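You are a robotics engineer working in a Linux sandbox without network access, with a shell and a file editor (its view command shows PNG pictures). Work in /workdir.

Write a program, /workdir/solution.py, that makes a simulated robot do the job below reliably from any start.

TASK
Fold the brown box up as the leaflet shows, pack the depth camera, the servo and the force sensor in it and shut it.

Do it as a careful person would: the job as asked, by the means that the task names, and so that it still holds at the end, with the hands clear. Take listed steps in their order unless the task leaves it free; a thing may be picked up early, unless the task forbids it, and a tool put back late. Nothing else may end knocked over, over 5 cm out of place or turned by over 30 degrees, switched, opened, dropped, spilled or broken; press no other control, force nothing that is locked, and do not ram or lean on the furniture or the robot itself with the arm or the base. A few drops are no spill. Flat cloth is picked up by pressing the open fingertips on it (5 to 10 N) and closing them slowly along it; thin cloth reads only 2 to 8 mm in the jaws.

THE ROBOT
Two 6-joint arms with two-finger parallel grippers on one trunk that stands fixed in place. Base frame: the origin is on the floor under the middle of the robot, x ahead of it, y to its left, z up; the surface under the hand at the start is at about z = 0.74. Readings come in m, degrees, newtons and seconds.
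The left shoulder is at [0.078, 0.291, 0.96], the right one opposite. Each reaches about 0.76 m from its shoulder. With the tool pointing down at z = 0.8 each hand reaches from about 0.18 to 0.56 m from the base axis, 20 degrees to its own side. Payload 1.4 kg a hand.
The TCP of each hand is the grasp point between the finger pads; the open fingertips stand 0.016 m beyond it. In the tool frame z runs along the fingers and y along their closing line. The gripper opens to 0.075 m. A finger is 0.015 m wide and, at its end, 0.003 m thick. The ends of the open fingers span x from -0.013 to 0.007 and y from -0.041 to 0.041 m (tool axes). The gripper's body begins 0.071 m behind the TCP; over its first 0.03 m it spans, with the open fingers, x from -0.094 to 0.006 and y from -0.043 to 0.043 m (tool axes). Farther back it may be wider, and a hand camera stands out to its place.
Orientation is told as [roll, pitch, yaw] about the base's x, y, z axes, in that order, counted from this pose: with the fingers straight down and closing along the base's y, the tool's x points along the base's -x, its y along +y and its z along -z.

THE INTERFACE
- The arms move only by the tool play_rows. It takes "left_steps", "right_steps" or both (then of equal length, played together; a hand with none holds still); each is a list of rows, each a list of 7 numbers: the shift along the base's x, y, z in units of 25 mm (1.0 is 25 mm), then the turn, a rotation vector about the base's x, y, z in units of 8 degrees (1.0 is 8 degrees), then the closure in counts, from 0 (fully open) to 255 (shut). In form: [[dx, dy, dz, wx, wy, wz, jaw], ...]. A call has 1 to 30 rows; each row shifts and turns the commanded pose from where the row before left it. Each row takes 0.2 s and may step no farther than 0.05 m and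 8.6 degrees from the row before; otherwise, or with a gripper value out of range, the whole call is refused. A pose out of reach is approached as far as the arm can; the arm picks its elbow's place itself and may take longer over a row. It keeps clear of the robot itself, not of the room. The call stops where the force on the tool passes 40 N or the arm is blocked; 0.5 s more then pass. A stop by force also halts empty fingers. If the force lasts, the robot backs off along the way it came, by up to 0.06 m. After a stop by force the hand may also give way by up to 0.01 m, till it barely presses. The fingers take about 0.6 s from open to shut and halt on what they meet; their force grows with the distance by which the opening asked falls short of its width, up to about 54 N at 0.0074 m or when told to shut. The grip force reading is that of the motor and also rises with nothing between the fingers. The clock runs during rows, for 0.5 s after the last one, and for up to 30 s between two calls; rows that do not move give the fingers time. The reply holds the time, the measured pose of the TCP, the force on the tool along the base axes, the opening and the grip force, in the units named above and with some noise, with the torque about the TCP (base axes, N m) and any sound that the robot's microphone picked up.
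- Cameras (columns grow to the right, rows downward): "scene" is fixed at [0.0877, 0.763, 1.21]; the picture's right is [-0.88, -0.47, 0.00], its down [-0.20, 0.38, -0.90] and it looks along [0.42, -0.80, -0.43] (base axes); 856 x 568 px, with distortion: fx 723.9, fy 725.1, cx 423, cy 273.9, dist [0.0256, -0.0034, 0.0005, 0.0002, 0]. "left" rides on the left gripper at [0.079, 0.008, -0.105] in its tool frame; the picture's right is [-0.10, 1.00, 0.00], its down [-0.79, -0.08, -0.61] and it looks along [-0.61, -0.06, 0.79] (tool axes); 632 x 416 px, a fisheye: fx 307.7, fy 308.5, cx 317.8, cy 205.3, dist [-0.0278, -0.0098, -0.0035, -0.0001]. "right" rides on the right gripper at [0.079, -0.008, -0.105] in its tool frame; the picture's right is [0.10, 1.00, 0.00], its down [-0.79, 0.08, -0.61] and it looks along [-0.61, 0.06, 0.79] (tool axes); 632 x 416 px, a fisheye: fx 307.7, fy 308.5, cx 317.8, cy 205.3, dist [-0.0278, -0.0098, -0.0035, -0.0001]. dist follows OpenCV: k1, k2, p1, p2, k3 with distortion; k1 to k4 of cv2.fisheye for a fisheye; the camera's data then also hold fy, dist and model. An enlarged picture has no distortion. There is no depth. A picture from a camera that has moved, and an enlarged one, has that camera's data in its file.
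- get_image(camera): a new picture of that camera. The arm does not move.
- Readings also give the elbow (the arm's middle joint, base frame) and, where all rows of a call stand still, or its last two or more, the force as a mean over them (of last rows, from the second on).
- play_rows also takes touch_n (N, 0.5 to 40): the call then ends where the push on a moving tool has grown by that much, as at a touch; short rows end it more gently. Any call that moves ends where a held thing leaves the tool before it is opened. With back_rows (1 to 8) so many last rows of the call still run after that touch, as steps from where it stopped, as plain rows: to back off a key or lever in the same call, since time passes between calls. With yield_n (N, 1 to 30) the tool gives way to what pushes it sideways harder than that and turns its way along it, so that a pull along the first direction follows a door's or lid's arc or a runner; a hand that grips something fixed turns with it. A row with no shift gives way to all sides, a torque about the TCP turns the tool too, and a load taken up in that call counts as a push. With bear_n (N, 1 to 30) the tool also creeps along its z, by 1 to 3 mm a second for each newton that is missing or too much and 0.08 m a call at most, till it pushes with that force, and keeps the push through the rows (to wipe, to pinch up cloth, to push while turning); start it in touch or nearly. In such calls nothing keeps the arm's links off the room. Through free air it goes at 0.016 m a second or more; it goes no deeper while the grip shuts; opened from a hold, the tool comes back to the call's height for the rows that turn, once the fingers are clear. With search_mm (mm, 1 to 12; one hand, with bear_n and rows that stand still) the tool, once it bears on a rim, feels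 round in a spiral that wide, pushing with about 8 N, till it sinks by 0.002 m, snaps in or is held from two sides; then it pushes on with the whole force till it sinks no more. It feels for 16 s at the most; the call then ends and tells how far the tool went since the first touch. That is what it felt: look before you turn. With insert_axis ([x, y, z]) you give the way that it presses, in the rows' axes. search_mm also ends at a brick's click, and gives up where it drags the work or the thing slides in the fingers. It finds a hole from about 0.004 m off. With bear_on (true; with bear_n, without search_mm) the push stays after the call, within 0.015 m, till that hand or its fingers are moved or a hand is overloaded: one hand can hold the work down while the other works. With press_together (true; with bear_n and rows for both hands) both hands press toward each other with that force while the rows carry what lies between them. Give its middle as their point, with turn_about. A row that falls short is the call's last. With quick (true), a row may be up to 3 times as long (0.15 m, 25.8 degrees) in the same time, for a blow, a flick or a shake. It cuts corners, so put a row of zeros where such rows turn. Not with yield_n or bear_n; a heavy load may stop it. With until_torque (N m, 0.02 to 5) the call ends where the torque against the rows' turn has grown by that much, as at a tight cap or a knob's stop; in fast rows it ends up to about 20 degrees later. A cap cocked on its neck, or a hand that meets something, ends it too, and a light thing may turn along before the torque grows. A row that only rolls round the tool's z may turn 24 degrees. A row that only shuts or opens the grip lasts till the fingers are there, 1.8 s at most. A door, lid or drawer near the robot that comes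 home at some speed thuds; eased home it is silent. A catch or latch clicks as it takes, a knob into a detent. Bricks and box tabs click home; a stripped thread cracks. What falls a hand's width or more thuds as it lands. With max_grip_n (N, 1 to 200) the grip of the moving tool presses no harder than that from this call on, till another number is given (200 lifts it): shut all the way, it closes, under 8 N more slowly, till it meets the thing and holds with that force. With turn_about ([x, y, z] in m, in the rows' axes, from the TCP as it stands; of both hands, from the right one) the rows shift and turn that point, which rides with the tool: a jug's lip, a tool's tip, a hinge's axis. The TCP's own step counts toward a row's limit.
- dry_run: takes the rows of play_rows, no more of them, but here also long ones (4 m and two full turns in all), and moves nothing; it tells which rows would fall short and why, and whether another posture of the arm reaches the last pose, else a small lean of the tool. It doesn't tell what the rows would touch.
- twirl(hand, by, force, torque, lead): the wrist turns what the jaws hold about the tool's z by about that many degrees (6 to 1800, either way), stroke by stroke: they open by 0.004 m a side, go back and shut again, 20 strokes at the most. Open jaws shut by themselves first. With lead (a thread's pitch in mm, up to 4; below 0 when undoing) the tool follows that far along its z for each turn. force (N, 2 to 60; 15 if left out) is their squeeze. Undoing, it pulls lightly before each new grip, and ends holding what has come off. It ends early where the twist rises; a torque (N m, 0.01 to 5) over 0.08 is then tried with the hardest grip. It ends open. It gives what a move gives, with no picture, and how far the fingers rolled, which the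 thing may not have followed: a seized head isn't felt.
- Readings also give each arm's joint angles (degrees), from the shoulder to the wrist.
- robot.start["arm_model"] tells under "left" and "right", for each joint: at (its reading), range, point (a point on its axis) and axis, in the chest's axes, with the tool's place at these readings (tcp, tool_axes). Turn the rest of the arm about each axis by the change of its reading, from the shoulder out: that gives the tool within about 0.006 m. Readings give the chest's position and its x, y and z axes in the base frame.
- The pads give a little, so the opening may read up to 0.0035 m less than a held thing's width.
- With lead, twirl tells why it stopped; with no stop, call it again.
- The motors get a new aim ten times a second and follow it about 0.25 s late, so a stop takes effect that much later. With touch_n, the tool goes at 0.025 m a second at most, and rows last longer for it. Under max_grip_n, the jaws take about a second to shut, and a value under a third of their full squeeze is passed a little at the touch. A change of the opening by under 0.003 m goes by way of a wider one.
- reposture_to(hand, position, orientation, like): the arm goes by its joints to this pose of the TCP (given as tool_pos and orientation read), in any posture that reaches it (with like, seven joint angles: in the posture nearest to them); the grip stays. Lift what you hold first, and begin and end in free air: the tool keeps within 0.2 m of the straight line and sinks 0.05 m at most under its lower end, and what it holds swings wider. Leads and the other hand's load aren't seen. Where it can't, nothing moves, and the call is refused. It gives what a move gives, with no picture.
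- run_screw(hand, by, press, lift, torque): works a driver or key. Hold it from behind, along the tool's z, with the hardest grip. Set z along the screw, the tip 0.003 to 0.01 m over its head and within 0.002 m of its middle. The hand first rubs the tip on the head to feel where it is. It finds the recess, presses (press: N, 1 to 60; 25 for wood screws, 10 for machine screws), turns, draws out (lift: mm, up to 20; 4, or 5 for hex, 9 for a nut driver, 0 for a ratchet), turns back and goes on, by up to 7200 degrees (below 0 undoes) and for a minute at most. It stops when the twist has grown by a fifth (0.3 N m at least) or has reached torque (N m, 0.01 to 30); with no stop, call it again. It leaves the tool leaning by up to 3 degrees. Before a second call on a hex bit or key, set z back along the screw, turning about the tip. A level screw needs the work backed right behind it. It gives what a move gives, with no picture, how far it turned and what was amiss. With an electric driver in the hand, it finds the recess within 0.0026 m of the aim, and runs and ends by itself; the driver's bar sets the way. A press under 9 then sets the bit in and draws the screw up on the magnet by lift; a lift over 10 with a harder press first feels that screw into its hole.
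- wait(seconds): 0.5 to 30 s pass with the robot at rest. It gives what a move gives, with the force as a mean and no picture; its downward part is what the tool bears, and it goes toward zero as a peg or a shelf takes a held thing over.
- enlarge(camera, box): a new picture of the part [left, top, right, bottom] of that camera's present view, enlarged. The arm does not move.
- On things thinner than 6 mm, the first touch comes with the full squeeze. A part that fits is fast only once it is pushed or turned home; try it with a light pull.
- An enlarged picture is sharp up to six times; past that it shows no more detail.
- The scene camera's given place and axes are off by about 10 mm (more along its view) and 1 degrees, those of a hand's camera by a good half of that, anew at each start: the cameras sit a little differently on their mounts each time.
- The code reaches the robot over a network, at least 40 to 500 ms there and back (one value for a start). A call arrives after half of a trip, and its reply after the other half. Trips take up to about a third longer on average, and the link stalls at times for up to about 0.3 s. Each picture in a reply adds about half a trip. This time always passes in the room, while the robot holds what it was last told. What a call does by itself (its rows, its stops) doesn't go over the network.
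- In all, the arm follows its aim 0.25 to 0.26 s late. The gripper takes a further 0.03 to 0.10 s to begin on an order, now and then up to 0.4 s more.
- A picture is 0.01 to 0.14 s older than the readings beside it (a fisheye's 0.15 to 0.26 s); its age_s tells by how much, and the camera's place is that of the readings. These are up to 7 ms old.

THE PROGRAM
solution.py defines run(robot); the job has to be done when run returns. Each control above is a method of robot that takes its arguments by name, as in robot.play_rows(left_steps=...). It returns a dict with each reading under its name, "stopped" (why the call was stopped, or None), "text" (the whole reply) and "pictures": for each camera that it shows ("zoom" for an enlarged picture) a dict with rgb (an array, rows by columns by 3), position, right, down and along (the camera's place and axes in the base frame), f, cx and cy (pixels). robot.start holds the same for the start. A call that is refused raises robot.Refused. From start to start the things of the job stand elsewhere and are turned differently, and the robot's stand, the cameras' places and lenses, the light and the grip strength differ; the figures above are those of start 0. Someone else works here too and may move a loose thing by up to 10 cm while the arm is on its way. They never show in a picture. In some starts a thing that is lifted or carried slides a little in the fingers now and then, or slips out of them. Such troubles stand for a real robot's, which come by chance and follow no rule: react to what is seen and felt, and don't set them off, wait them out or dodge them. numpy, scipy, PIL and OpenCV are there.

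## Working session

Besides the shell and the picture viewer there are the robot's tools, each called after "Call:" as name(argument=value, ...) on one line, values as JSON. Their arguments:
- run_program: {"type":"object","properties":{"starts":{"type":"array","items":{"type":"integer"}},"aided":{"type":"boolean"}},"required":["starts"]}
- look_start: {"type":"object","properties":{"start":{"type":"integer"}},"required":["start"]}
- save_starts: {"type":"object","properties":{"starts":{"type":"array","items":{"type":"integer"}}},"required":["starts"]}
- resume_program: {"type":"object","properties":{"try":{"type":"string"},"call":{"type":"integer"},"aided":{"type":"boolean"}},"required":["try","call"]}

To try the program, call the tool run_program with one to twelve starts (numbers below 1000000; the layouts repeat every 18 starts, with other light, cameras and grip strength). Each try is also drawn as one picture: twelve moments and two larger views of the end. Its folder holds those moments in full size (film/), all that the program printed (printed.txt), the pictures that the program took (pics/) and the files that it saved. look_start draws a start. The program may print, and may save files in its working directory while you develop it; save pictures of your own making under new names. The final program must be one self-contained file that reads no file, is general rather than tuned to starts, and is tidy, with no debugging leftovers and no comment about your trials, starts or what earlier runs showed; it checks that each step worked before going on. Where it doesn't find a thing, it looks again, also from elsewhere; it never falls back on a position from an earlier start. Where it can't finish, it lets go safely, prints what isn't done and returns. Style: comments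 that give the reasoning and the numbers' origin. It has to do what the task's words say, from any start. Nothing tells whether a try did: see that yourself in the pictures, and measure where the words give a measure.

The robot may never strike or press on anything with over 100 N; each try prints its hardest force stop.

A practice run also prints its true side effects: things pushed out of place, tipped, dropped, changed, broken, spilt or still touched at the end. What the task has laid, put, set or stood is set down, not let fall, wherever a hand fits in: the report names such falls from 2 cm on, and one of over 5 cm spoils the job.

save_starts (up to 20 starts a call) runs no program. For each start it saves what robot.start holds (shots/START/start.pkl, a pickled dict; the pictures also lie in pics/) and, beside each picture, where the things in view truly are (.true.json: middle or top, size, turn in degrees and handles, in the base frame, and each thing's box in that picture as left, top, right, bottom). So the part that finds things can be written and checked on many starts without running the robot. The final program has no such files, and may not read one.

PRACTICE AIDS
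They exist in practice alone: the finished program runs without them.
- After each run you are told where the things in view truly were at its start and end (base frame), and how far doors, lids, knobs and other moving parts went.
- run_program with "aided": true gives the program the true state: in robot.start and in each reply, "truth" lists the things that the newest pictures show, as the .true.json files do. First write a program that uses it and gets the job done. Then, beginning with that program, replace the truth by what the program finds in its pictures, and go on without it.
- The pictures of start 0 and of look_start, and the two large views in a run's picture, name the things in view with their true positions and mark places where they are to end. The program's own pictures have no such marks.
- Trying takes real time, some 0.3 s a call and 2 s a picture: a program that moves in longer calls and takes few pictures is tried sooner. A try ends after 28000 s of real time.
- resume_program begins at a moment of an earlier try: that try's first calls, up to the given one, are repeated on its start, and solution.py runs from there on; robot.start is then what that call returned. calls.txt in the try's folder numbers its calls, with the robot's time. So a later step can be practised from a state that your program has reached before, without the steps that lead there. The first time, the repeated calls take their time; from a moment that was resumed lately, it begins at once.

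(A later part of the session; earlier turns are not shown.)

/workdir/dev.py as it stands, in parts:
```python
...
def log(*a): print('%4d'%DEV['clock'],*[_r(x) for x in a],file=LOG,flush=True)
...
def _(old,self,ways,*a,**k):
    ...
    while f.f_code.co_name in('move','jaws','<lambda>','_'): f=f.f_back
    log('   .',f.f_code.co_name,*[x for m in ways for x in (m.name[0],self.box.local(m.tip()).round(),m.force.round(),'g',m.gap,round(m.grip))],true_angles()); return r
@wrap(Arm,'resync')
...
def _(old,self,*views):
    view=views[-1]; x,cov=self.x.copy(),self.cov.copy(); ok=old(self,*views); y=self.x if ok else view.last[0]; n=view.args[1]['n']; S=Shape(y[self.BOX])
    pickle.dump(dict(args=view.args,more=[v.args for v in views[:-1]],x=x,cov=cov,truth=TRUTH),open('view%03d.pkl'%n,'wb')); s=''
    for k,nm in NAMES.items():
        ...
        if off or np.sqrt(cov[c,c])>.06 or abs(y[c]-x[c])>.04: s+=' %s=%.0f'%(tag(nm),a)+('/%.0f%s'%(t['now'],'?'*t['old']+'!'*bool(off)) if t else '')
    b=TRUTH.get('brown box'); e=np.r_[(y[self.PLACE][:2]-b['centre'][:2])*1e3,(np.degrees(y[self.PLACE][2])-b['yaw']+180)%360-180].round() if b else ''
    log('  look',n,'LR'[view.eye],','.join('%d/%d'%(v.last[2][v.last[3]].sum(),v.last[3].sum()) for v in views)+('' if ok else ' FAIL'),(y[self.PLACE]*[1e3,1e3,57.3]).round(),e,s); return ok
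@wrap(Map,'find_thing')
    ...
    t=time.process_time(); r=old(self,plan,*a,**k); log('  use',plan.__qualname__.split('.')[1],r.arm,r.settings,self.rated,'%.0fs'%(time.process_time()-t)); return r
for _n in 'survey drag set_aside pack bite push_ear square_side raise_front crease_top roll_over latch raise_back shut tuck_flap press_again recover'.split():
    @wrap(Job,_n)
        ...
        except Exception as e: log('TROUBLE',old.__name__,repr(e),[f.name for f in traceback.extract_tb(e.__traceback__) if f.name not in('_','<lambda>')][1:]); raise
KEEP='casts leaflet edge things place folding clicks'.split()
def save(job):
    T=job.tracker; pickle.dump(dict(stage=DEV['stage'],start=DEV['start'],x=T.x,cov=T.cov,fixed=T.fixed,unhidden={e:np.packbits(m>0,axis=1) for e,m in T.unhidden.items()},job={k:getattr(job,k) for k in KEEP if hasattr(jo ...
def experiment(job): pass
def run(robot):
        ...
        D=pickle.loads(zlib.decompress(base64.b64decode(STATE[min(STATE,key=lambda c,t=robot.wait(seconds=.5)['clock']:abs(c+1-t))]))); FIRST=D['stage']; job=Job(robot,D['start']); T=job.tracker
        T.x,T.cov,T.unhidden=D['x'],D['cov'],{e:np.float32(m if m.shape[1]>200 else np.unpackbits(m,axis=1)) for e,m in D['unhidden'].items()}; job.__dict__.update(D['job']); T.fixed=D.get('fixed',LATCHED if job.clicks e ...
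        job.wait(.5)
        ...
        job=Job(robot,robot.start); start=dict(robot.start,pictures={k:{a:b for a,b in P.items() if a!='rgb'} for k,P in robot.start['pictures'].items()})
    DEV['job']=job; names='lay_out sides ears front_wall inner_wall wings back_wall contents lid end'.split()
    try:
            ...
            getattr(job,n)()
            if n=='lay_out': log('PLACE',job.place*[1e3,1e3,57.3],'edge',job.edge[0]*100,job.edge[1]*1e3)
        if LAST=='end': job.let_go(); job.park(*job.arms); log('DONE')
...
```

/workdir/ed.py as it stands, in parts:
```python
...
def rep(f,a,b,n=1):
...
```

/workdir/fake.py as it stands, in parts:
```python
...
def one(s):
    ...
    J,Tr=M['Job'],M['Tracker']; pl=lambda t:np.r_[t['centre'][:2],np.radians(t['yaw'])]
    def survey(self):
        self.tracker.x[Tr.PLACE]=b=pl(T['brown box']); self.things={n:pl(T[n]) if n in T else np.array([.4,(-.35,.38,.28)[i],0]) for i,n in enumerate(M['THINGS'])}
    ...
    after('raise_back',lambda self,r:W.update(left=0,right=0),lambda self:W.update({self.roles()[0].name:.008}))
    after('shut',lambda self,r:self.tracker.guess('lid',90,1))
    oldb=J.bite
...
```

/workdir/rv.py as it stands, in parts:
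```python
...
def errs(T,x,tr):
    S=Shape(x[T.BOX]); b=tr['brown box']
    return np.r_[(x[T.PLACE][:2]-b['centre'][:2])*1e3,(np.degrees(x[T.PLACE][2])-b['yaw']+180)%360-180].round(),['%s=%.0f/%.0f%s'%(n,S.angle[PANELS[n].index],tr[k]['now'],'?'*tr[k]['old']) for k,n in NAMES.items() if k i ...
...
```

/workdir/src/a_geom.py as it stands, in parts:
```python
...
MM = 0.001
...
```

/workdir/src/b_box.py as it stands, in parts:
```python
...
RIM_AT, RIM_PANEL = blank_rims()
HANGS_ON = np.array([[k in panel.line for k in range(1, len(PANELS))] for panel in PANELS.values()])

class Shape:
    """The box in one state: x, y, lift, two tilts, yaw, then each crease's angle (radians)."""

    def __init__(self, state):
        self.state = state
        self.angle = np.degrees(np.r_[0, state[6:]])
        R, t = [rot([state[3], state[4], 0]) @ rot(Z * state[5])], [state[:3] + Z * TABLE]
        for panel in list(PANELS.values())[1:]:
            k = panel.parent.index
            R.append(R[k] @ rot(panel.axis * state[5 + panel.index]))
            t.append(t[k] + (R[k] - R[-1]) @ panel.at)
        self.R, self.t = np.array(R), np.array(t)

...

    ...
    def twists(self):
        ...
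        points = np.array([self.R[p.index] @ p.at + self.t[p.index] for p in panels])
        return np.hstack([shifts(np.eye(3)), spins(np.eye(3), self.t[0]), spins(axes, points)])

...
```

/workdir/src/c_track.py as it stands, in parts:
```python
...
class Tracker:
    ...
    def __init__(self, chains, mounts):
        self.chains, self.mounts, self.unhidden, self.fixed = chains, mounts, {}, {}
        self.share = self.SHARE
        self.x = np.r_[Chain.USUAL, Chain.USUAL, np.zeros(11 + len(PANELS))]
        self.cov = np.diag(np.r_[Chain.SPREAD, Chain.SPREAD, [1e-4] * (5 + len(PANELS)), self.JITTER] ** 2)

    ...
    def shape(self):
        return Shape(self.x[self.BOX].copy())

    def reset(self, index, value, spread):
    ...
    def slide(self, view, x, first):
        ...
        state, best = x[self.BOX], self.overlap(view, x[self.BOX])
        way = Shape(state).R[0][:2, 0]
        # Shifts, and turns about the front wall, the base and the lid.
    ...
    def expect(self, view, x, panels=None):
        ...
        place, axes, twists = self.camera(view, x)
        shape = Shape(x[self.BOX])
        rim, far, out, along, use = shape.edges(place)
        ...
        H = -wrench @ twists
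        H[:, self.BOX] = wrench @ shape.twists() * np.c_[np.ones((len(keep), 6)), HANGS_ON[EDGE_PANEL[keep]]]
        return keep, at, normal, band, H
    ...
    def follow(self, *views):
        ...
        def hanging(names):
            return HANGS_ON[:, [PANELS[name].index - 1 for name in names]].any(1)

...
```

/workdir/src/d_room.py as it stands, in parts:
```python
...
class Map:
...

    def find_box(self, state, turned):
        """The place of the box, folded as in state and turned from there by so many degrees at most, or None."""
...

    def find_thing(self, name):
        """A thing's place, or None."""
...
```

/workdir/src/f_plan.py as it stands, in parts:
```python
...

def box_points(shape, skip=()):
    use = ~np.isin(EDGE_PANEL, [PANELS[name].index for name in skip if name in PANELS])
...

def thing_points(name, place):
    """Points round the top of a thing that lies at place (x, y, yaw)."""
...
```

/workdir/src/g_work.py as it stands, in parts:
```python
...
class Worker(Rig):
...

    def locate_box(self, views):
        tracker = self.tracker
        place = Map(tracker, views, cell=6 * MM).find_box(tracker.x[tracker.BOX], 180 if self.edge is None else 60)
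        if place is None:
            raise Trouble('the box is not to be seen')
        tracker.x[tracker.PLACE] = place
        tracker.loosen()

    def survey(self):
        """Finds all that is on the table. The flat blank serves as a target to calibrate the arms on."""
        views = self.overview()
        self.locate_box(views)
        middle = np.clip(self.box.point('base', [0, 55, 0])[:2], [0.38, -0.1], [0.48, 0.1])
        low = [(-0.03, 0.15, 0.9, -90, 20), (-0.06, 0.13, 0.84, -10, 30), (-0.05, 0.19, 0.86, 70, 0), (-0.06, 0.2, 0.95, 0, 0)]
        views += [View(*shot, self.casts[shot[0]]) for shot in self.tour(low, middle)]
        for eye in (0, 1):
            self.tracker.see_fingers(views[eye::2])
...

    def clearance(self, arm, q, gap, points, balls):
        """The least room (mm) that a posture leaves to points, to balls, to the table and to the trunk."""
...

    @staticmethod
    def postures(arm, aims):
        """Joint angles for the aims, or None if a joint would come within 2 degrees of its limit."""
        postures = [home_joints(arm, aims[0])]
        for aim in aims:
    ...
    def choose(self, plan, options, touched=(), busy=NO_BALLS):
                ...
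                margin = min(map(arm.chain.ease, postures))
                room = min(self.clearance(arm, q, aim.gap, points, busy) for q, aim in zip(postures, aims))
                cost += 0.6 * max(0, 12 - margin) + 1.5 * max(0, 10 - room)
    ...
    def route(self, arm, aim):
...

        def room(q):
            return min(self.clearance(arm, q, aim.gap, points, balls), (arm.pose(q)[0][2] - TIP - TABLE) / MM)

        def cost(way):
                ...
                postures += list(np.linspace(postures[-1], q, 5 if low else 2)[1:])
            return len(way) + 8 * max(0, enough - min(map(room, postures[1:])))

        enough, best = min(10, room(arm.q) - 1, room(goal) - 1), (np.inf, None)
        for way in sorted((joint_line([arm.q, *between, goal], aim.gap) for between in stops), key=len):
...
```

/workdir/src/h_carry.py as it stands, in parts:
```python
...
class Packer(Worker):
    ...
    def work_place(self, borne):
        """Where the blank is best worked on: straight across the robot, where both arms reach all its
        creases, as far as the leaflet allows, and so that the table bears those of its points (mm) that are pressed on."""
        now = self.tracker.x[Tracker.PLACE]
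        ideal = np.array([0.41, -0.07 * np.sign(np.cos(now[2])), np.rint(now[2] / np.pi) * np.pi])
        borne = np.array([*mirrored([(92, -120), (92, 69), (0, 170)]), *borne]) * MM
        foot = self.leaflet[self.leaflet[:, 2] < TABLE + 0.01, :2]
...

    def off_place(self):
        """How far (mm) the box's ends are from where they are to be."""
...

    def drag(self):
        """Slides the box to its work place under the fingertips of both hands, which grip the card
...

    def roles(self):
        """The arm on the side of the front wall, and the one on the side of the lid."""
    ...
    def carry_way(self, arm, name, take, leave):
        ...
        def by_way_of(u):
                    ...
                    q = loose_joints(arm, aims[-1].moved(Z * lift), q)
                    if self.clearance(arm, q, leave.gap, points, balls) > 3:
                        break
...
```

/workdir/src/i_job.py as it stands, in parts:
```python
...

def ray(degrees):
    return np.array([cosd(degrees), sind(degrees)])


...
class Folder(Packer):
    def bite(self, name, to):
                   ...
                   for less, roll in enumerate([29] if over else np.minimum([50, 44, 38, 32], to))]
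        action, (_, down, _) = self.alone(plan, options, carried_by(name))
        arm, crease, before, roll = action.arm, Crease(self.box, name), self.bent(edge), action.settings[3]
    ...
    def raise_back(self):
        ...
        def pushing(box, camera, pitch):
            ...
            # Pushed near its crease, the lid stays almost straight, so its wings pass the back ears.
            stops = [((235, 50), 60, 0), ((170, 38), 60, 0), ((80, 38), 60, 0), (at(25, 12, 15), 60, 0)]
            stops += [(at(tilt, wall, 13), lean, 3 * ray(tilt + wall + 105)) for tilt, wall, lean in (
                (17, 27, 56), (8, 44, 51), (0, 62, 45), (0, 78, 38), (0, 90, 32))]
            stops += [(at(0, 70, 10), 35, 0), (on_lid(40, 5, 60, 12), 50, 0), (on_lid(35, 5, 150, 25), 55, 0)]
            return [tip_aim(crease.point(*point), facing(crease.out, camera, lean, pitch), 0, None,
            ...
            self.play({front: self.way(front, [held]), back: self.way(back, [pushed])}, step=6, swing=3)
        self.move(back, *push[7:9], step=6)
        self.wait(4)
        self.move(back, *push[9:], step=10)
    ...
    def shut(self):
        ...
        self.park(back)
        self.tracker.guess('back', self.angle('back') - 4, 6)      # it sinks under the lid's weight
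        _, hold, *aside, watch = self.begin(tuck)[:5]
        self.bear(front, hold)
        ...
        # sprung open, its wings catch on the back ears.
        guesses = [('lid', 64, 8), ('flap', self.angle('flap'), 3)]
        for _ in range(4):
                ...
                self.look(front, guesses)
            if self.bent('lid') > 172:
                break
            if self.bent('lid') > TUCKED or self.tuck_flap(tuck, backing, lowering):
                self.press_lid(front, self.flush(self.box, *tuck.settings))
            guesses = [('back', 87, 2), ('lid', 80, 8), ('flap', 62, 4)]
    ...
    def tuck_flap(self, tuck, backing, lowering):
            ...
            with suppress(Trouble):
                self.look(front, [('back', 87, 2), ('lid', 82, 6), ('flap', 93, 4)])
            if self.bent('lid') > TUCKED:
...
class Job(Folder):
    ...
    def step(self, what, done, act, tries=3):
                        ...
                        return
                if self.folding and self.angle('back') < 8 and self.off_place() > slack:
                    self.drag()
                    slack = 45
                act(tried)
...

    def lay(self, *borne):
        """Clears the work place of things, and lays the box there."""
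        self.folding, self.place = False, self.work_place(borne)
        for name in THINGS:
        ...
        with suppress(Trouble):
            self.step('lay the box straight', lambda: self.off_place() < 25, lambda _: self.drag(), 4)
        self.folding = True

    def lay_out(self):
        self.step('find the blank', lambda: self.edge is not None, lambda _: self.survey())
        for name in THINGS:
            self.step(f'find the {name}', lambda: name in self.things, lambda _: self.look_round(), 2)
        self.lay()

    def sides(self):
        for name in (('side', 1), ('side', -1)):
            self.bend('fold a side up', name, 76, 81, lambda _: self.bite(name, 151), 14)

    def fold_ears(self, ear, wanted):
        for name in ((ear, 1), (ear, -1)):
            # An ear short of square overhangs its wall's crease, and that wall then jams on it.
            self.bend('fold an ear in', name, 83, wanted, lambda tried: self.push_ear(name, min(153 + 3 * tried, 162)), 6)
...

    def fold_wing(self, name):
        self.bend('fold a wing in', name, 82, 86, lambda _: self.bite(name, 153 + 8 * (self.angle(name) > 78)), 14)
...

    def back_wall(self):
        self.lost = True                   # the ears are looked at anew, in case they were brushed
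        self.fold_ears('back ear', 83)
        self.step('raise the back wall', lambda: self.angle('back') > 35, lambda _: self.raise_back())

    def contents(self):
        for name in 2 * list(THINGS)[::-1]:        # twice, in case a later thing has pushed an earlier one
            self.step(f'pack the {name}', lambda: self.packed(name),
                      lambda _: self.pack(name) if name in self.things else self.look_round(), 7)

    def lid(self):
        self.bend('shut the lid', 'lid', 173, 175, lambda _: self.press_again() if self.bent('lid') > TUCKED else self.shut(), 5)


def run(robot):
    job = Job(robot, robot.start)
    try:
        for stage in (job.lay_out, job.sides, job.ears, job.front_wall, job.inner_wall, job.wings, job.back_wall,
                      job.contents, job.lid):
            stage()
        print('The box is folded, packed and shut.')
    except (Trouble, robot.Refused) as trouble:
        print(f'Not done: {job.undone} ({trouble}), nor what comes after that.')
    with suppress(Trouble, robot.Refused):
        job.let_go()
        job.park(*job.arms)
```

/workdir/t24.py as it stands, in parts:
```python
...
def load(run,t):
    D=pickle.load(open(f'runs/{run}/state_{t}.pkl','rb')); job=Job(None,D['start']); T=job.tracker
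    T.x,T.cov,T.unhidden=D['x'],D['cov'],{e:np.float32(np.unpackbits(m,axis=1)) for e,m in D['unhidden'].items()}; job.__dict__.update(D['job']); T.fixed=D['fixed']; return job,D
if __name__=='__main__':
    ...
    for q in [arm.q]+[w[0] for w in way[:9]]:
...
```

```bash
cd /workdir && cat > t26.py <<'E'
import subprocess,re,collections,sys
C=collections.defaultdict(list)
for l in subprocess.run(['./bt',sys.argv[1]],capture_output=True,text=True).stdout.split('\n'):
    if l.startswith('=='): run=l[3:]; done=set(); mir=int(run.split('start')[1])%18==11; continue
    m=re.match(r'\d+ BITE (.*) ([lr])\[(\S+) (\S+) (\S+) (\S+)\]: (.*)',l)
    if not m or m[1] in done or mir: continue
    a=[int(x) for x in re.findall(r'>(-?\d+)',m[7])]; ok=max(a+[0])>=28
    if ok: done.add(m[1])
    C[m[1],m[2],m[3],m[4],m[5]].append('+' if ok else 'S' if '*' in m[7] or 'STOP' in m[7] or '!' in m[7] else '-')
for k in sorted(C): print(*k,''.join(C[k]))
E
python3 t26.py '07[012]_*'; ./bt '072_start98' | cut -c1-200 | head -6;  ./bt '072_start90' | cut -c1-200 | sed -n 8,12p
```

```text
[side -1] l -1 -10 -45 ++----------+
[side -1] l -1 0 -45 --++++++-+++++-+++++-++++--+++++
[side -1] l 1 0 -45 S++
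[side -1] l 1 10 -45 +-+
[side 1] l -1 0 0 +++++-+S++++++SS+++++SSS+
[side 1] l -1 0 45 ++++-+-++--++++++++
[wing -1] r -1 0 18 ++
[wing -1] r -1 10 0 +
[wing -1] r -1 10 18 +++++++--+++++-++
[wing -1] r -1 20 18 ++-
[wing -1] r -1 30 0 +
[wing -1] r 1 0 -18 +-+++++
[wing -1] r 1 0 0 +++
[wing -1] r 1 0 18 +
[wing 1] r -1 0 -18 +++++++++++++++++++++++
[wing 1] r 1 0 -18 ++
[wing 1] r 1 10 -18 +++
[wing 1] r 1 10 0 +++
flap 102 r -1 0 0 +++
flap 102 r -1 0 18 ++++++++++S++++
flap 102 r -1 10 0 S+++
flap 102 r -1 10 18 +S+++++-+++++
top 42 l 1 10 -18 +++++S+++++++++++++++++++++++++++
== 072_start98
217 BITE [side 1] l[-1 0 0 32]: STOP 52/0
250 BITE [side 1] l[-1 0 0 32]: 49/9 49/21 STOP 47/6(4)
292 BITE [side 1] l[-1 0 0 32]: 48/5 46/11 STOP 39/8(5)
331 BITE [side 1] l[-1 0 0 32]: 50/13 40/24>6 40/23>10 39/23>15 39/23>19 39/23>23 39/22>28 39/22(19)>32 39/22(19)>36
381 BITE [side 1] l[-1 0 0 32]: 47/4(18) 42/18(19)>18 41/18>22 42/18>26 42/18>30 41/18>34 41/17>38 41/17>42 40/18(19)>47 33/28>50
355 BITE [side -1] l[-1 -10 -45 44]: 48/2 46/7 42/17 36/0
394 BITE [side -1] l[-1 -10 -45 44]: 48/3 46/13 39/15>8 38/14>14 38/15>20 38/14(18)>27 38/13(18)>32 39/13(17)>37 39/14(16)>43 34/0(13)>22
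437 BITE [side -1] l[-1 0 -45 50]:
471 BITE [side -1] l[-1 0 -45 50]: 46/1 44/8(19) 41/9 38/18>27 38/18>34 38/18>41 38/18>47 38/17(18)>54 38/15(18)>61 37/10(14)>68 37/9(15)>75
571 BITE [side -1] l[-1 0 -45 50]: 38/2>43 35/3>47 10/2>88
```

```bash
cd /workdir && cat > t27.py <<'E'
from t24 import *
class Stop(Exception): pass
for run,t,name in (('072_start107',422,('side',-1)),('072_start107',609,('side',-1)),('072_start90',355,('side',-1))):
    job,D=load(run,t); print(run,job.tracker.x[Tracker.PLACE]*[1e3,1e3,57.3],job.place*[1e3,1e3,57.3],job.edge)
    def alone(plan,options,touched):
        R=[]
        for o in options:
            try: job.choose(plan,[o],touched); R.append((np.round(job.rated,1).tolist(),o[1].name,[int(x) for x in o[2]]))
            except OutOfReach: pass
        seen=set()
        for r in sorted(R):
            k=(r[1],*r[2][:2])
            if k not in seen and len(seen)<6: seen.add(k); print('  ',r)
        raise Stop
    job.alone=alone
    with suppress(Stop): job.bite(name,151)
E
python3 t27.py; ./lq 072_start107 440 535 | cut -c1-130
```

```text
072_start107 [446.78  69.48 180.03] [440.    70.   180.01] (array([ 1.  , -0.02]), np.float64(0.3302244362611187))
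   ([16.9, 2.0, 14.3], 'left', [-1, -10, -45, 44])
   ([32.0, 6.0, 12.5], 'left', [-1, -20, -45, 32])
   ([38.9, 2.8, 12.5], 'left', [1, 30, -45, 50])
072_start107 [437.04  68.6  182.81] [440.    70.   180.01] (array([ 1.  , -0.02]), np.float64(0.3302244362611187))
   ([9.0, 3.5, 17.1], 'left', [-1, 0, -45, 50])
   ([12.8, 8.8, 14.3], 'left', [-1, -10, -45, 44])
   ([25.7, 4.0, 15.3], 'left', [1, 20, -45, 50])
   ([28.7, 11.4, 12.5], 'left', [-1, -20, -45, 32])
   ([34.9, 9.4, 12.5], 'left', [1, 30, -45, 50])
072_start90 [ 443.12   71.11 -179.48] [ 410.     70.   -180.01] (array([1., 0.]), np.float64(0.2840000000000002))
   ([14.3, 6.3, 14.3], 'left', [-1, -10, -45, 44])
   ([29.9, 9.5, 12.5], 'left', [-1, -20, -45, 32])
   ([36.4, 7.0, 12.5], 'left', [1, 30, -45, 50])
 441 bear l [-113 -50 -2] [-6 1 21] g 58.2 0
 443 bite l [-115 -50 -3] [-5 0 20] g 47.5 2
 445 bite l [-115 -51 -3] [-1 -1 21] g 45.9 7
 447 bite l [-116 -51 -3] [-2 -0 21] g 42.5 8
 448 bite l [-112 -50 -3] [2 -1 22] g 38.5 14 s-=5
 450 bite l [-110 -49 -1] [4 0 23] g 38.5 14 s-=11
 451 bite l [-108 -50 -0] [3 0 23] g 35 0 s-=0
 455 leave l [-136 -50 74] [-9 0 1] g 74.9 0
 455   use look_across left [0 0] [18 6.2 91.4] 0s
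 458   use look_across left [-90 0] [1.6 10.1 93] 0s
 461   look 43 L 111/123,132/140 [446 68 181] [2 -4 -0]  s+=79/83! s-=-0/0
 461 BITE [side -1] 151
 461   use bite left [-1 -10 -45 44] [13.3 3.1 14.3] 2s
 469   look 44 L 99/116 [446 69 181] [2 -3 -0]  s+=79/83!
 476 bear l [-117 -45 6] [-0 0 2] g 58.1 0
 477 bear l [-118 -45 3] [-0 -1 1] g 58.1 0
 478 bear l [-117 -45 1] [-4 1 4] g 58.1 0
 479 bear l [-118 -49 -2] [-2 -0 17] g 58 0
 480 bear l [-118 -49 -3] [-6 -0 21] g 58 0
 483 bite l [-116 -50 -3] [-3 -0 21] g 48.2 3
 484 bite l [-116 -50 -3] [-0 -1 21] g 44.9 6
 486 bite l [-118 -49 -3] [1 -1 21] g 41.8 0
 490 leave l [-127 -49 69] [2 0 -3] g 74.6 0
 490   use look_across left [-20 0] [19.9 9 86.5] 0s
 493   use look_across left [-90 0] [1.9 8.8 80.9] 0s
 496   look 46 L 129/137,135/141 [443 67 181] [2 -4 -1]  s+=78/83! s-=0/0
 496 BITE [side -1] 151
 496   use bite left [-1 -10 -45 44] [12.2 4.8 14.3] 2s
 503   look 47 L 99/108 [444 69 181] [3 -2 -1]  s+=78/83!
 510 bear l [-117 -45 6] [-4 0 2] g 57.7 0
 511 bear l [-118 -45 4] [-4 0 2] g 57.7 0
 512 bear l [-118 -45 2] [-1 0 3] g 57.7 0
 512 bear l [-117 -43 1] [-9 2 6] g 57.7 0
 514 bear l [-118 -47 -2] [3 -2 17] g 57.7 0
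 515 bear l [-118 -48 -3] [2 -1 19] g 57.7 0
 518 bite l [-115 -49 -3] [-1 -1 21] g 47.5 1
 519 bite l [-115 -49 -3] [-2 -1 21] g 45.5 6
 520 bite l [-116 -49 -3] [-3 -0 21] g 43.2 14
 522 bite l [-113 -49 -1] [-0 0 22] g 35.4 0
 526 leave l [-138 -50 75] [-9 1 0] g 75.3 0
 526   use look_across left [-20 0] [20.2 8.5 91.2] 0s
 529   use look_across left [-90 0] [2.2 8.7 92.9] 0s
 533   look 49 L 129/137,138/144 [442 68 182] [2 -4 -0]  s+=77/83! s-=-1/0
 533 BITE [side -1] 151
 533   use bite left [-1 -10 -45 44] [11.5 6.1 14.3] 2s
```

```bash
cd /workdir && cat ed.py && python3 - <<'E'
from ed import *
# --- shape
rep('b_box','''    """The box in one state: x, y, lift, two tilts, yaw, then each crease's angle (radians)."""

    def __init__(self, state):
        self.state = state
        self.angle = np.degrees(np.r_[0, state[6:]])
        R, t = [rot([state[3], state[4], 0]) @ rot(Z * state[5])], [state[:3] + Z * TABLE]
''','''    """The box in one state: x, y, lift, two tilts, yaw, then each crease's angle (radians).
    It rests on its base (tipped 0), or is rocked over the back crease onto its back wall and lid (1)."""

    def __init__(self, state, tipped):
        self.state, self.tipped, self.origin = state, tipped, state[:3] + Z * TABLE
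        self.angle = np.degrees(np.r_[0, state[6:]])
        level, back = rot([state[3], state[4], 0]) @ rot(Z * state[5]), PANELS['back']
        R = [level @ turn(back.axis, -tipped * self.angle[back.index])]
        t = [self.origin + (level - R[0]) @ back.at]
''')
rep('b_box','spins(np.eye(3), self.t[0])','spins(np.eye(3), self.origin)')
rep('b_box','''HANGS_ON = np''','''GRID = np.mgrid[-140:140:7, -170:280:7, 0:1].reshape(3, -1).T
FACES = {name: GRID[inside(panel.outline, GRID * MM)] for name, panel in PANELS.items()}
HANGS_ON = np''')
# --- tracker
rep('c_track','''        self.share = self.SHARE
''','''        self.share, self.tipped = self.SHARE, 0
''')
rep('c_track','''        return Shape(self.x[self.BOX].copy())
''','''        return Shape(self.x[self.BOX].copy(), self.tipped)

    def swings(self):
        """Which way each panel swings with each crease, while the one that the box rests on stays."""
        return HANGS_ON - self.tipped * HANGS_ON[PANELS['back'].index]
''')
rep('c_track','''    @staticmethod
    def silhouette(view, state):
        place, axes = view.camera
        shape, drawn = Shape(state),''','''    def silhouette(self, view, state):
        place, axes = view.camera
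        shape, drawn = Shape(state, self.tipped),''')
rep('c_track','way = Shape(state).R[0][:2, 0]','way = rot(Z * state[5])[:2, 0]')
rep('c_track','shape = Shape(x[self.BOX])','shape = Shape(x[self.BOX], self.tipped)')
rep('c_track','HANGS_ON[EDGE_PANEL[keep]]]','self.swings()[EDGE_PANEL[keep]]]')
rep('c_track','return HANGS_ON[:, [PANELS','return self.swings()[:, [PANELS')
# --- room
between('d_room','    def find_box','    def find_thing','''    def find_box(self, state, tipped, turned):
        """The score and the place of the box, folded as in state and turned from there by so many degrees at most."""
        shape = Shape(np.r_[0, 0, -TABLE, 0, 0, 0, state[6:]], tipped)
        points = np.vstack([shape.point(name, face) for name, face in FACES.items()])
        level = np.rint(points[:, 2] / 0.025) * 25
        return self.match([(self.card(height), points[level == height, :2], np.mean(level == height))
                           for height in set(level)], np.degrees(state[5]) + np.arange(-turned, turned, 4))

''')
E
sed -n '/def find_box/,/def find_leaflet/p' src/d_room.py; grep -n "t\[0\]\|R\[0\]" src/*.py | grep -v b_box; cat t20.py
```

```text
def _p(f):
    f=f if '.' in f else f+'.py'
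    return '/workdir/'+(f if f.startswith(('dev','fake','off')) else 'src/'+f)
def rep(f,a,b,n=1):
    p=_p(f); s=open(p).read(); assert s.count(a)>=1,(f,a); assert n==0 or s.count(a)==n,(f,a,s.count(a)); open(p,'w').write(s.replace(a,b))
def between(f,a,b,new):
    p=_p(f); s=open(p).read(); i=s.index(a); j=s.index(b,i+1) if b else len(s); open(p,'w').write(s[:i]+new+s[j:])
    def find_box(self, state, tipped, turned):
        """The score and the place of the box, folded as in state and turned from there by so many degrees at most."""
        shape = Shape(np.r_[0, 0, -TABLE, 0, 0, 0, state[6:]], tipped)
        points = np.vstack([shape.point(name, face) for name, face in FACES.items()])
        level = np.rint(points[:, 2] / 0.025) * 25
        return self.match([(self.card(height), points[level == height, :2], np.mean(level == height))
                           for height in set(level)], np.degrees(state[5]) + np.arange(-turned, turned, 4))

    def find_thing(self, name):
        """A thing's place, or None."""
        (long, wide), looks = THINGS[name]
        maps = {key: self.colour(*key) for key in {look[:2] for look in looks}}
        score, place = self.match([(maps[look[:2]], *look[2:]) for look in looks], range(0, 180 if long > wide else 1, 4))
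        self.score = score
        return place if score > 0.35 else None

    def find_leaflet(self):
src/a_geom.py:83:        self.k = dist[:4] if self.fisheye else [dist[0], dist[1], dist[4], 0]
src/f_plan.py:34:    reach = aim.p - 0.17 * aim.R[:, 2] - 0.044 * aim.R[:, 0] - arm.chain.point[0]
src/f_plan.py:56:    return min(wrist[0] - np.interp(wrist[2], [0.96, 1], [0.25, 0.19]), camera[0] - 0.16) / MM
src/f_plan.py:96:    about = unit(cross(Z, arm.chain.point[0] - tip))
src/f_plan.py:116:    home = unit((arm.chain.point[0] - point) * [1, 1, 0])
src/g_work.py:59:        return [View(*shot, self.casts[shot[0]]) for shot in shots]
src/g_work.py:75:        views += [View(*shot, self.casts[shot[0]]) for shot in self.tour(low, middle)]
src/g_work.py:153:            if cost >= best[0]:
src/g_work.py:162:                if cost < best[0]:
src/g_work.py:193:            if len(way) < best[0]:
src/g_work.py:258:            at = box.point(spot[0], [*spot[1:], CARD])
src/g_work.py:263:                   for rank, spot in enumerate(spots) if self.on_table(self.box.point(spot[0], [*spot[1:], 0])) > 10
src/g_work.py:265:        aim = self.begin(self.choose(plan, options, [spot[0] for spot in spots], (busy[0], busy[1] + 0.008)))[1]
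src/h_carry.py:45:            return np.array([[*laid(np.array([(0, v * MM)]), place)[0], box.t[0][2] + CARD * MM] for place in places])
src/h_carry.py:59:        if norm(self.box.t[0] - box.t[0]) > 0.015:
src/h_carry.py:82:        return self.arms if self.box.R[0][1, 1] < 0 else self.arms[::-1]
src/h_carry.py:94:        foot, spots = self.arms[int(at[1] < 0)].chain.point[0][:2], []
src/h_carry.py:101:        self.carry(name, [(abs(by), lambda box, spot=spot, by=by: np.r_[spot, box.t[0][2], self.things[name][2] + by])
src/h_carry.py:141:            take = tip_aim(np.r_[place[:2], box.t[0][2] + low], R, min(OPEN, 2 * wide + 26))
src/i_job.py:159:            tilt = turn(unit(cross(Z, arm.chain.point[0] - crease.at)), lean)
src/i_job.py:170:                lowest = aim.p[2] + (R[2, 2] * TIP - np.abs(R[2, :2]) @ [0.006, 0.021]) - box.t[0][2]
src/i_job.py:200:            along = -35 * np.sign(crease.axis @ box.R[0][:, 1])
from rv import *
for f in sorted(glob.glob(f'runs/{sys.argv[1]}/log.txt')):
    d=f.split('/')[1]; ks=[int(l.split()[2]) for l in open(f) if '  look ' in l and l.count(',')>=7]
    n=0
    for k in ks:
        T,vs,tr=load(f'{d}:{k}')
        if tr['back wall']['now']<10: continue
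        n+=1
        if n>6: break
        W=Worker.__new__(Worker); W.tracker=T; W.edge=pickle.load(open(sorted(glob.glob(f'runs/{d}/state_1???.pkl'))[0],'rb'))['job']['edge']
        W.park=lambda *a:None; W.arms=[]; W.overview=lambda:vs[::-1]; W.things={}
        try: W.look_round(); ok=''
        except Trouble as e: ok='FAIL'
        off=T.x[T.PLACE][:2]-tr['brown box']['centre'][:2]
        S=Shape(true_state(tr))
        print(d[4:],k,ok,'%.0f+%.0f / %.0f+%.0f'%(W.angle('back'),W.angle('lid'),tr['back wall']['now'],tr['lid']['now']),(off*1e3).round(),[(n[0],'in'*bool((abs(S.local(np.array(tr[n]['centre']))[:2])<[90,70]).all()),None if n not in W.things else round(norm(W.things[n][:2]-off-tr[n]['centre'][:2])*1e3)) for n in THINGS],flush=True)
```

```bash
cd /workdir && python3 - <<'E'
from ed import *
for f in ('h_carry','i_job'): rep(f,'box.t[0]','box.origin',0)
between('f_plan','def box_points','def thing_points','''def box_points(shape, skip):
    """Points along the panels' edges, and all over the lid, which a finger could reach between its edges."""
    use = ~np.isin(EDGE_PANEL, [PANELS[name].index for name in skip if name in PANELS])
    edges = np.einsum('nij,nj->ni', shape.R[EDGE_PANEL[use]], EDGE_AT[use]) + shape.t[EDGE_PANEL[use]]
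    return edges if 'lid' in skip else np.vstack([edges, shape.point('lid', FACES['lid'])])


''')
between('g_work','    def locate_box','    def survey','''    def locate_box(self, views):
        """With its back wall half up, the box can rest on that as well as on its base: its silhouette tells which."""
        tracker, table, rated = self.tracker, Map(self.tracker, views, cell=6 * MM), []
        for view in views:
            view.camera = tracker.camera(view)[:2]
        for tracker.tipped in {0, int(20 < self.bent('lid') < 70)}:
            state = tracker.x[tracker.BOX].copy()
            score, state[[0, 1, 5]] = table.find_box(state, tracker.tipped, 180 if self.edge is None else 60)
            rated.append((sum(tracker.overlap(view, state) for view in views), tracker.tipped, score, state))
        _, tracker.tipped, score, state = max(rated)
        if score < 0.4:
            raise Trouble('the box is not to be seen')
        tracker.x[tracker.BOX] = state
        tracker.loosen()

''')
between('g_work','    def clearance','    @staticmethod','''    def clearances(self, arm, q, gap, points, balls):
        """The room (mm) that a posture leaves to points, to the table, to balls and to the trunk."""
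        p, R = arm.pose(q)
        own = arm_balls(arm, q)
        return (hand_distance(p, R, gap, points).min(initial=99), apart((own[0][5:], own[1][5:]), (points, 0)) + 10,
                (hand_corners(p, R, gap)[:, 2].min() - TABLE) / MM - CARD, apart(own, balls) - 3,
                2 * (off_trunk(*arm.chain.forward(q)[:2]) - self.shy))

''')
rep('g_work','room = min(self.clearance(arm, q, aim.gap, points, busy) for q, aim in zip(postures, aims))','room = np.min([self.clearances(arm, q, aim.gap, points, busy) for q, aim in zip(postures, aims)])')
rep('g_work','''        def room(q):
            return min(self.clearance(arm, q, aim.gap, points, balls), (arm.pose(q)[0][2] - TIP - TABLE) / MM)
''','''        def room(postures):
            return np.min([(*self.clearances(arm, q, aim.gap, points, balls), (arm.pose(q)[0][2] - TIP - TABLE) / MM)
                           for q in postures], 0)
''')
rep('g_work','8 * max(0, enough - min(map(room, postures[1:])))','8 * max(0, *(enough - room(postures[1:])))')
rep('g_work','min(10, room(arm.q) - 1, room(goal) - 1), (np.inf, None)','np.minimum(10, room([arm.q, goal]) - 1), (np.inf, None)')
rep('h_carry','if self.clearance(arm, q, leave.gap, points, balls) > 3:','if min(self.clearances(arm, q, leave.gap, points, balls)) > 3:')
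rep('h_carry','''        creases, as far as the leaflet allows, and so that the table bears those of its points (mm) that are pressed on."""''',
'''        creases, as far as the leaflet allows, and so that the table bears those of its points that
        are pressed on (mm toward the robot, and v)."""''')
rep('h_carry','borne = np.array([*mirrored([(92, -120), (92, 69), (0, 170)]), *borne]) * MM','borne = np.array([(0, 170), *borne]) * [self.roles()[0].side, 1] * MM')
rep('h_carry','''    def roles(self):''','''    def rock(self):
        """Takes the box by a side wall to its work place, and rocks it onto its lid or its base, as wanted."""
        arm = self.roles()[0]

        def plan(box, side, pitch):
            held = []
            for part, place in zip(np.linspace(0, 1, 9), self.drag_way()):
                state = box.state.copy()
                state[[0, 1, 5]], state[2] = place, state[2] + 4 * MM * (0 < part < 1)
                shape = Shape(state, box.tipped + (self.on_lid - box.tipped) * part)
                held.append(tip_aim(shape.point(('side', side), [116 * side, 5, CARD / 2]), shape.R[0] @ facing(X, -1, 0, pitch), 0))
            take, leave = held[0].slack(30), held[-1].slack(30)
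            return [take.moved(-0.06 * take.R[:, 2]), take, *held[1:], leave.moved(-0.06 * leave.R[:, 2])]

        options = [(0.1 * abs(pitch - 30), arm, (side, pitch)) for side in (1, -1) for pitch in (10, 20, 30, 40)]
        _, (_, take, *held, _) = self.alone(plan, options, list(PANELS))
        if not self.move(arm, take, step=10, touch_n=15):
            raise Trouble('the fingers met something on their way to the side wall')
        self.jaws(arm, 0, max_grip_n=40)
        if not CARD - 2 < arm.gap < CARD + 3:
            raise Trouble('the side wall is not between the fingers')
        self.move(arm, *held, step=5, swing=2.5)
        here = Aim(*arm.pose(), 30)
        self.leave(arm, here.slack(0), here, here.moved(-0.07 * here.R[:, 2]))
        self.tracker.x[Tracker.PLACE], self.tracker.tipped = self.place, self.on_lid
        self.look(arm, [('back', self.angle('back'), 3), ('lid', self.angle('lid'), 2)])

    def shift(self):
        return self.drag() if self.angle('back') < 8 else self.rock()

    def roles(self):''')
# --- job
rep('i_job',"""

def ray(""","""TRAY_BORNE = [(92, -120), (92, 69)]      # the near side's crease: as a rule the table must reach under it
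FAR_BORNE = [(60, -120), (60, 69)]       # for the far creases the box may come nearer, and overhang the table's edge


def ray(""")
rep('i_job','self.alone(plan, options, carried_by(name))',"self.alone(plan, options, ['lid', *carried_by(name)])")
rep('i_job','((170, 38), 60, 0), ((80, 38), 60, 0)','((170, 28), 60, 0), ((80, 28), 60, 0)')
rep('i_job','((235, 50), 60, 0)','((240, 45), 60, 0)')
rep('i_job','(on_lid(35, 5, 150, 25), 55, 0)','(on_lid(35, 5, 170, 25), 55, 0)')
rep('i_job','''        self.move(back, *push[7:9], step=6)
        self.wait(4)''','''        self.move(back, *push[7:9], step=6)
        self.wait(8)''')
rep('i_job',"""        self.tracker.guess('back', self.angle('back') - 4, 6)      # it sinks under the lid's weight
""",'')
rep('i_job',"guesses = [('lid', 64, 8), ('flap', self.angle('flap'), 3)]","pressed, guesses = False, [('lid', 64, 8), ('flap', self.angle('flap'), 3)]")
rep('i_job',"if self.bent('lid') > 172:","if pressed and self.bent('lid') > 172:")
rep('i_job',"""            if self.bent('lid') > TUCKED or self.tuck_flap(tuck, backing, lowering):
""","""            pressed = self.bent('lid') > TUCKED or self.tuck_flap(tuck, backing, lowering)
            if pressed:
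""")
rep('i_job',"('flap', 93, 4)","('flap', 93, 6)")
rep('i_job',"""                if self.folding and self.angle('back') < 8 and self.off_place() > slack:
                    self.drag()
""","""                if self.folding and not self.lies_within(slack) and not any(map(self.packed, THINGS)):
                    self.shift()
""")
between('h_carry','    def off_place','    def drag(','''    def lies_within(self, slack):
        """Whether the box lies the wanted way up, with its ends within so many mm of where they are to be."""
        ends = np.array([(0, -0.1), (0, 0.2)])
        off = norm(laid(ends, self.place) - laid(ends, self.tracker.x[Tracker.PLACE])).max() / MM
        return off < slack and self.tracker.tipped == self.on_lid

''')
rep('i_job','def lay(self, *borne):','def lay(self, borne=TRAY_BORNE, on_lid=0):')
rep('i_job','self.folding, self.place = False, self.work_place(borne)','self.folding, self.place, self.on_lid = False, self.work_place(borne), on_lid')
rep('i_job',"lambda: self.off_place() < 25, lambda _: self.drag(), 4)","lambda: self.lies_within(25), lambda _: self.shift(), 4)")
between('i_job','    def sides(self):','    def fold_ears','''    def sides(self):
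        near = self.roles()[0].side
        for name, borne in ((('side', near), TRAY_BORNE), (('side', -near), FAR_BORNE)):
            self.lay(borne)
            self.bend('fold a side up', name, 76, 81, lambda _: self.bite(name, 151), 14)

''')
rep('i_job',"""lambda _: self.look_round(), 2)
        self.lay()
""","""lambda _: self.look_round(), 2)
""")
between('i_job','    def fold_wing','    def lid(self)','''    def back_wall(self):
        self.lost = True                   # the ears are looked at anew, in case they were brushed
        self.fold_ears('back ear', 83)
        self.bend('raise the back wall', 'back', 35, 38, lambda _: self.raise_back(), 4)

    def fold_wing(self, name):
        self.bend('fold a wing in', name, 82, 86, lambda _: self.bite(name, 153 + 8 * (self.angle(name) > 78)), 14)

    def wings(self):
        """The raised lid would give way before the creases of its wings and its flap do. So the box
        is rocked onto it meanwhile, for the table to back it."""
        near = self.roles()[0].side
        self.lay([(92, 69), (87, 215), (20, 245)], on_lid=1)
        self.fold_wing(('wing', near))
        self.step('fold the flap in', lambda: self.angle('flap') > 48, lambda _: self.bite('flap', 102), 12)
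        self.lay(FAR_BORNE, on_lid=1)
        self.fold_wing(('wing', -near))
        self.lay()

    def contents(self):
        for name in 2 * list(THINGS):      # twice, in case a later thing has pushed an earlier one
            self.step(f'pack the {name}', lambda: self.packed(name),
                      lambda _: self.pack(name) if name in self.things else self.look_round(), 7)

''')
rep('i_job','''job.lay_out, job.sides, job.ears, job.front_wall, job.inner_wall, job.wings, job.back_wall,''','''job.find_all, job.sides, job.ears, job.front_wall, job.inner_wall, job.back_wall, job.wings,''')
rep('i_job','def lay_out','def find_all')
rep('dev','inner_wall wings back_wall','inner_wall back_wall wings'); rep('dev',"if n=='lay_out': log('PLACE',job.place*[1e3,1e3,57.3],'edge'","if n=='find_all': log('edge'"); rep('dev','lay_out','find_all',0)
rep('dev','S=Shape(y[self.BOX])','S=Shape(y[self.BOX],self.tipped)'); rep('dev',"(y[self.PLACE][:2]-b['centre'][:2])","(S.t[0][:2]-b['centre'][:2])")
rep('dev',"+('' if ok else ' FAIL')","+('' if ok else ' FAIL')+' T'*self.tipped+(' z%.0f'%(1e3*b['centre'][2]-741) if b and b['centre'][2]>.745 else '')")
rep('dev','self.box.local(m.tip())',"self.box.local(m.tip(),'back' if self.tracker.tipped else 'base')")
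rep('dev','survey drag set','survey lay drag rock set'); rep('dev','place folding','place on_lid folding'); rep('dev','fixed=T.fixed,','fixed=T.fixed,tipped=T.tipped,'); rep('dev',"TRUTH.update(D['truth'])","TRUTH.update(D['truth']); T.tipped=D.get('tipped',0)")
rep('fake',"    after('shut',","    after('rock',lambda self,r:W.update(left=0,right=0),lambda self:W.update({self.roles()[0].name:.003}))\n    after('shut',")
E
sed -i 's/Shape(true_state(tr))/Shape(true_state(tr),0)/' t20.py; sed -i 's/S=Shape(x\[T.BOX\])/S=Shape(x[T.BOX],T.tipped)/; s/T.x,T.cov=D\[.x.\].copy(),D\[.cov.\].copy()/&; T.tipped=D.get("tipped",0)/' rv.py; sed -i 's/x=x,cov=cov,truth=TRUTH/x=x,cov=cov,tipped=self.tipped,truth=TRUTH/' dev.py; sed -i "s/T.fixed=D\['fixed'\];/T.fixed=D['fixed']; T.tipped=D.get('tipped',0);/; s/round(job.clearance(arm,q,75,P,job.other_balls(arm)))/np.round(job.clearances(arm,q,75,P,job.other_balls(arm)))/" t24.py
python3 mk.py && (python3 fake.py 4 11 8 & python3 t24.py | cut -c1-110 | awk 'NR%11<6'; python3 fake.py 17; wait)
```

```text
072_start98 18
[ -2.  29. 103.] [-0.64 -0.   -0.77] [ 0.77 -0.   -0.64] [ 40. 163. 143. 248. 175.] 40
[ -3.  28. 132.] [-0.64 -0.   -0.77] [ 0.77 -0.   -0.64] [ 53. 187. 171. 246. 178.] 53
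[ -2.  29. 161.] [-0.64 -0.   -0.77] [ 0.77 -0.   -0.64] [ 64. 211. 200. 245. 176.] 64
[ -3.  28. 189.] [-0.64 -0.   -0.77] [ 0.77 -0.   -0.64] [ 78. 236. 228. 240. 179.] 78
[ 11. 296. 219.] [-0.35  0.2  -0.91] [ 0.93  0.01 -0.35] [ 68. 223. 261. 449. 268.] 68
072_start100 18
[  6.  39. 101.] [-0.25  0.02 -0.97] [ 0.97  0.   -0.25] [ 41. 186. 153. 267. 228.] 41
[  5.  38. 129.] [-0.25  0.02 -0.97] [ 0.97  0.   -0.25] [ 56. 205. 181. 262. 230.] 56
[  6.  39. 158.] [-0.25  0.02 -0.97] [ 0.97  0.   -0.25] [ 69. 225. 210. 261. 228.] 69
[  4.  37. 177.] [-0.25  0.02 -0.97] [ 0.97  0.   -0.25] [ 77. 231. 229. 260. 231.] 77
[ -6. 253. 240.] [-0.14  0.08 -0.99] [ 0.99 -0.02 -0.14] [ 71. 235. 285. 447. 322.] 71
072_start93 18
[-0. 37. 98.] [-0.25  0.01 -0.97] [ 0.97 -0.01 -0.25] [ 40. 175. 150. 284. 260.] 40
[ -2.  36. 127.] [-0.25  0.01 -0.97] [ 0.97 -0.01 -0.25] [ 52. 198. 180. 280. 262.] 52
[ -0.  37. 156.] [-0.25  0.01 -0.97] [ 0.97 -0.01 -0.25] [ 64. 219. 209. 279. 260.] 64
[ -2.  35. 176.] [-0.25  0.01 -0.97] [ 0.97 -0.01 -0.25] [ 74. 224. 229. 278. 263.] 74
[ -7. 248. 239.] [-0.15  0.07 -0.99] [ 0.99 -0.03 -0.15] [ 66. 231. 284. 457. 337.] 66
072_start90 16
[  3.  39. 106.] [-0.25  0.01 -0.97] [ 0.97 -0.   -0.25] [ 44. 171. 159. 274. 248.] 44
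[  2.  38. 133.] [-0.25  0.01 -0.97] [ 0.97 -0.   -0.25] [ 54. 190. 186. 274. 250.] 54
[  3.  39. 160.] [-0.25  0.01 -0.97] [ 0.97 -0.   -0.25] [ 67. 210. 213. 273. 248.] 67
[  3.  39. 215.] [-0.32 -0.04 -0.95] [ 0.95 -0.02 -0.31] [ 87. 243. 267. 274. 233.] 87
[ 33. 356. 238.] [-0.13  0.08 -0.99] [ 0.99 -0.04 -0.13] [ 99. 271. 282. 480. 267.] 114
4 clock 1309 cpu 42 LIMIT 0 TRUNK 0 aside 2
17 clock 1290 cpu 47 LIMIT 0 TRUNK 0 aside 1
11 clock 1004 cpu 31 LIMIT 0 TRUNK 0 aside 1  999 TROUBLE rock OutOfReach('no posture reaches the work') [alone new choose] 1004 EXC pack the depth camera Trouble('it did not work') [run:2354 contents:2248 step:2158]
8 clock 1343 cpu 47 LIMIT 0 TRUNK 0 aside 2
```

```bash
cd /workdir && for s in 4 11 8 17; do echo == $s; awk '/STAGE back_wall/{f=1} f' runs/fk_$s/log.txt | grep -E "use (rock|bite|raise|carry|fold|tuck)|LAY|TROUBLE|\. rock" | cut -c6-100 | uniq; done
```

```text
== 4
  use raise_back left [1 0] [3 24.3 64.7] 0s
  use raise_back right [-1 0] [3 24.3 30.9] 0s
LAY [[92 69] [87 215] [20 245]]
  use rock left [1 40] [1 19.5 61.4] 0s
   . rock l [92 5 26] [0 0 24] g 30 0 
   . rock l [92 5 26] [0 0 24] g 3 0 
   . rock l [92 41 64] [0 0 24] g 3 0 
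  use bite right [1 0 -18 38] [10 9.3 26.2] 1s
  use bite right [1 10 0 38] [7.5 13.7 31.1] 1s
  use bite right [1 10 0 29] [2.5 21.6 38.9] 0s
  use bite right [-1 0 18 44] [3.3 11.3 22] 0s
  use bite right [-1 10 0 50] [2.5 15.4 16.9] 0s
  use bite right [-1 0 0 29] [0 17.2 32.1] 0s
LAY [[60 -120] [60 69]]
  use bite right [-1 10 18 50] [6.2 9.8 16.9] 1s
  use bite right [-1 10 0 50] [2.5 12 16.9] 0s
  use bite right [-1 10 0 29] [2.5 16.6 38.9] 0s
LAY
  use rock left [1 40] [1 19.5 61.4] 0s
   . rock l [92 41 64] [0 0 24] g 30 0 
   . rock l [92 41 64] [0 0 24] g 3 0 
   . rock l [92 5 26] [0 0 24] g 3 0 
  use carry right [0 15 f] [2.2 15.8 18.6] 0s
  use carry left [270 0 f] [12 16.2 11.2] 1s
  use carry left [0 0 f] [0 28.5 10.3] 0s
  use folding_lid right [-1 0] [3 20.1 22] 0s
  use tucking left [-1 0] [0 26.4 43] 0s
== 11
  use raise_back right [-1 0] [3 24.3 64.7] 0s
  use raise_back left [1 0] [3 24.3 19.8] 0s
LAY [[92 69] [87 215] [20 245]]
  use rock right [-1 40] [1 19.4 84.1] 0s
   . rock r [-92 5 26] [0 0 24] g 30 0 
   . rock r [-92 5 26] [0 0 24] g 3 0 
   . rock r [-92 41 64] [0 0 24] g 3 0 
  use bite left [-1 0 18 38] [10 9.3 26.2] 1s
  use bite left [-1 0 18 38] [7 9.2 26.2] 1s
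  use bite left [-1 0 0 29] [0 15.4 23.6] 0s
  use bite left [1 0 -18 44] [3.2 11.4 22] 0s
  use bite left [1 10 0 50] [2.5 15.4 16.9] 0s
  use bite left [1 0 0 29] [0 17.2 32.1] 0s
LAY [[60 -120] [60 69]]
  use bite left [1 0 -18 50] [5.1 4.1 17.1] 0s
  use bite left [1 0 -18 50] [2.2 8.9 17.1] 0s
  use bite left [1 0 0 29] [0.1 11.8 23.6] 0s
LAY
TROUBLE rock OutOfReach('no posture reaches the work') [alone new choose]
== 8
  use raise_back left [1 0] [3 20.7 64.7] 0s
  use raise_back right [-1 0] [3 20.6 30.9] 0s
LAY [[92 69] [87 215] [20 245]]
  use rock left [1 40] [1 16.4 69] 0s
   . rock l [92 5 26] [0 0 24] g 30 0 
   . rock l [92 5 26] [0 0 24] g 3 0 
   . rock l [98 48 64] [0 0 24] g 3 0 
  use bite right [-1 0 -18 38] [11.2 7.2 26.2] 1s
  use bite right [-1 -10 0 38] [7.8 11.4 19.9] 1s
  use bite right [-1 0 -18 29] [0.5 11.8 32.1] 0s
  use bite right [-1 0 18 44] [3.4 11 22] 0s
  use bite right [-1 10 0 50] [2.5 13.8 16.9] 0s
  use bite right [-1 0 0 29] [0 12.7 32.1] 0s
LAY [[60 -120] [60 69]]
  use rock left [1 40] [1 16.4 99] 0s
   . rock l [92 41 64] [0 0 24] g 30 0 
   . rock l [92 41 64] [0 0 24] g 3 0 
   . rock l [105 33 64] [0 0 24] g 3 0 
  use bite right [-1 10 18 50] [9.2 9.8 16.9] 1s
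  use bite right [-1 10 0 50] [2.5 11.9 16.9] 0s
  use bite right [-1 10 0 29] [2.5 16.5 38.9] 0s
LAY
  use rock left [1 40] [1 19.5 69] 0s
   . rock l [92 41 64] [0 0 24] g 30 0 
   . rock l [92 41 64] [0 0 24] g 3 0 
   . rock l [72 5 26] [0 0 24] g 3 0 
  use carry right [180 40 f] [6 13.8 10.9] 0s
  use carry left [90 0 f] [12.1 11.8 11.2] 1s
  use carry left [180 0 f] [0 22.8 10.3] 0s
  use folding_lid right [-1 0] [3 16.2 22] 0s
  use tucking left [-1 0] [0 22.9 43] 0s
== 17
  use raise_back left [1 0] [3 24.3 64.7] 0s
  use raise_back right [-1 0] [3 24.3 30.9] 0s
LAY [[92 69] [87 215] [20 245]]
  use rock left [1 40] [1 19.5 84.1] 0s
   . rock l [92 5 26] [0 0 24] g 30 0 
   . rock l [92 5 26] [0 0 24] g 3 0 
   . rock l [92 41 64] [0 0 24] g 3 0 
  use bite right [1 0 -18 38] [10 9.3 26.2] 1s
  use bite right [1 10 0 38] [7.5 13.7 31.1] 1s
  use bite right [1 10 0 29] [2.5 21.6 38.9] 0s
  use bite right [-1 0 18 44] [3.3 11.3 22] 0s
  use bite right [-1 10 0 50] [2.5 15.4 16.9] 0s
  use bite right [-1 0 0 29] [0 17.2 32.1] 0s
LAY [[60 -120] [60 69]]
  use bite right [-1 10 18 50] [6.2 9.8 16.9] 1s
  use bite right [-1 10 0 50] [2.5 12 16.9] 0s
  use bite right [-1 10 0 29] [2.5 16.6 38.9] 0s
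LAY
  use rock left [1 40] [1 19.5 84.1] 0s
   . rock l [92 41 64] [0 0 24] g 30 0 
   . rock l [92 41 64] [0 0 24] g 3 0 
   . rock l [92 5 26] [0 0 24] g 3 0 
  use carry right [180 15 f] [2.2 14.9 18.6] 0s
  use carry left [270 40 f] [29.9 3.2 5.6] 3s
  use carry left [0 0 f] [0 25.9 10.3] 0s
  use folding_lid right [-1 0] [3 20.1 22] 0s
  use tucking left [-1 0] [0 26.4 43] 0s
```

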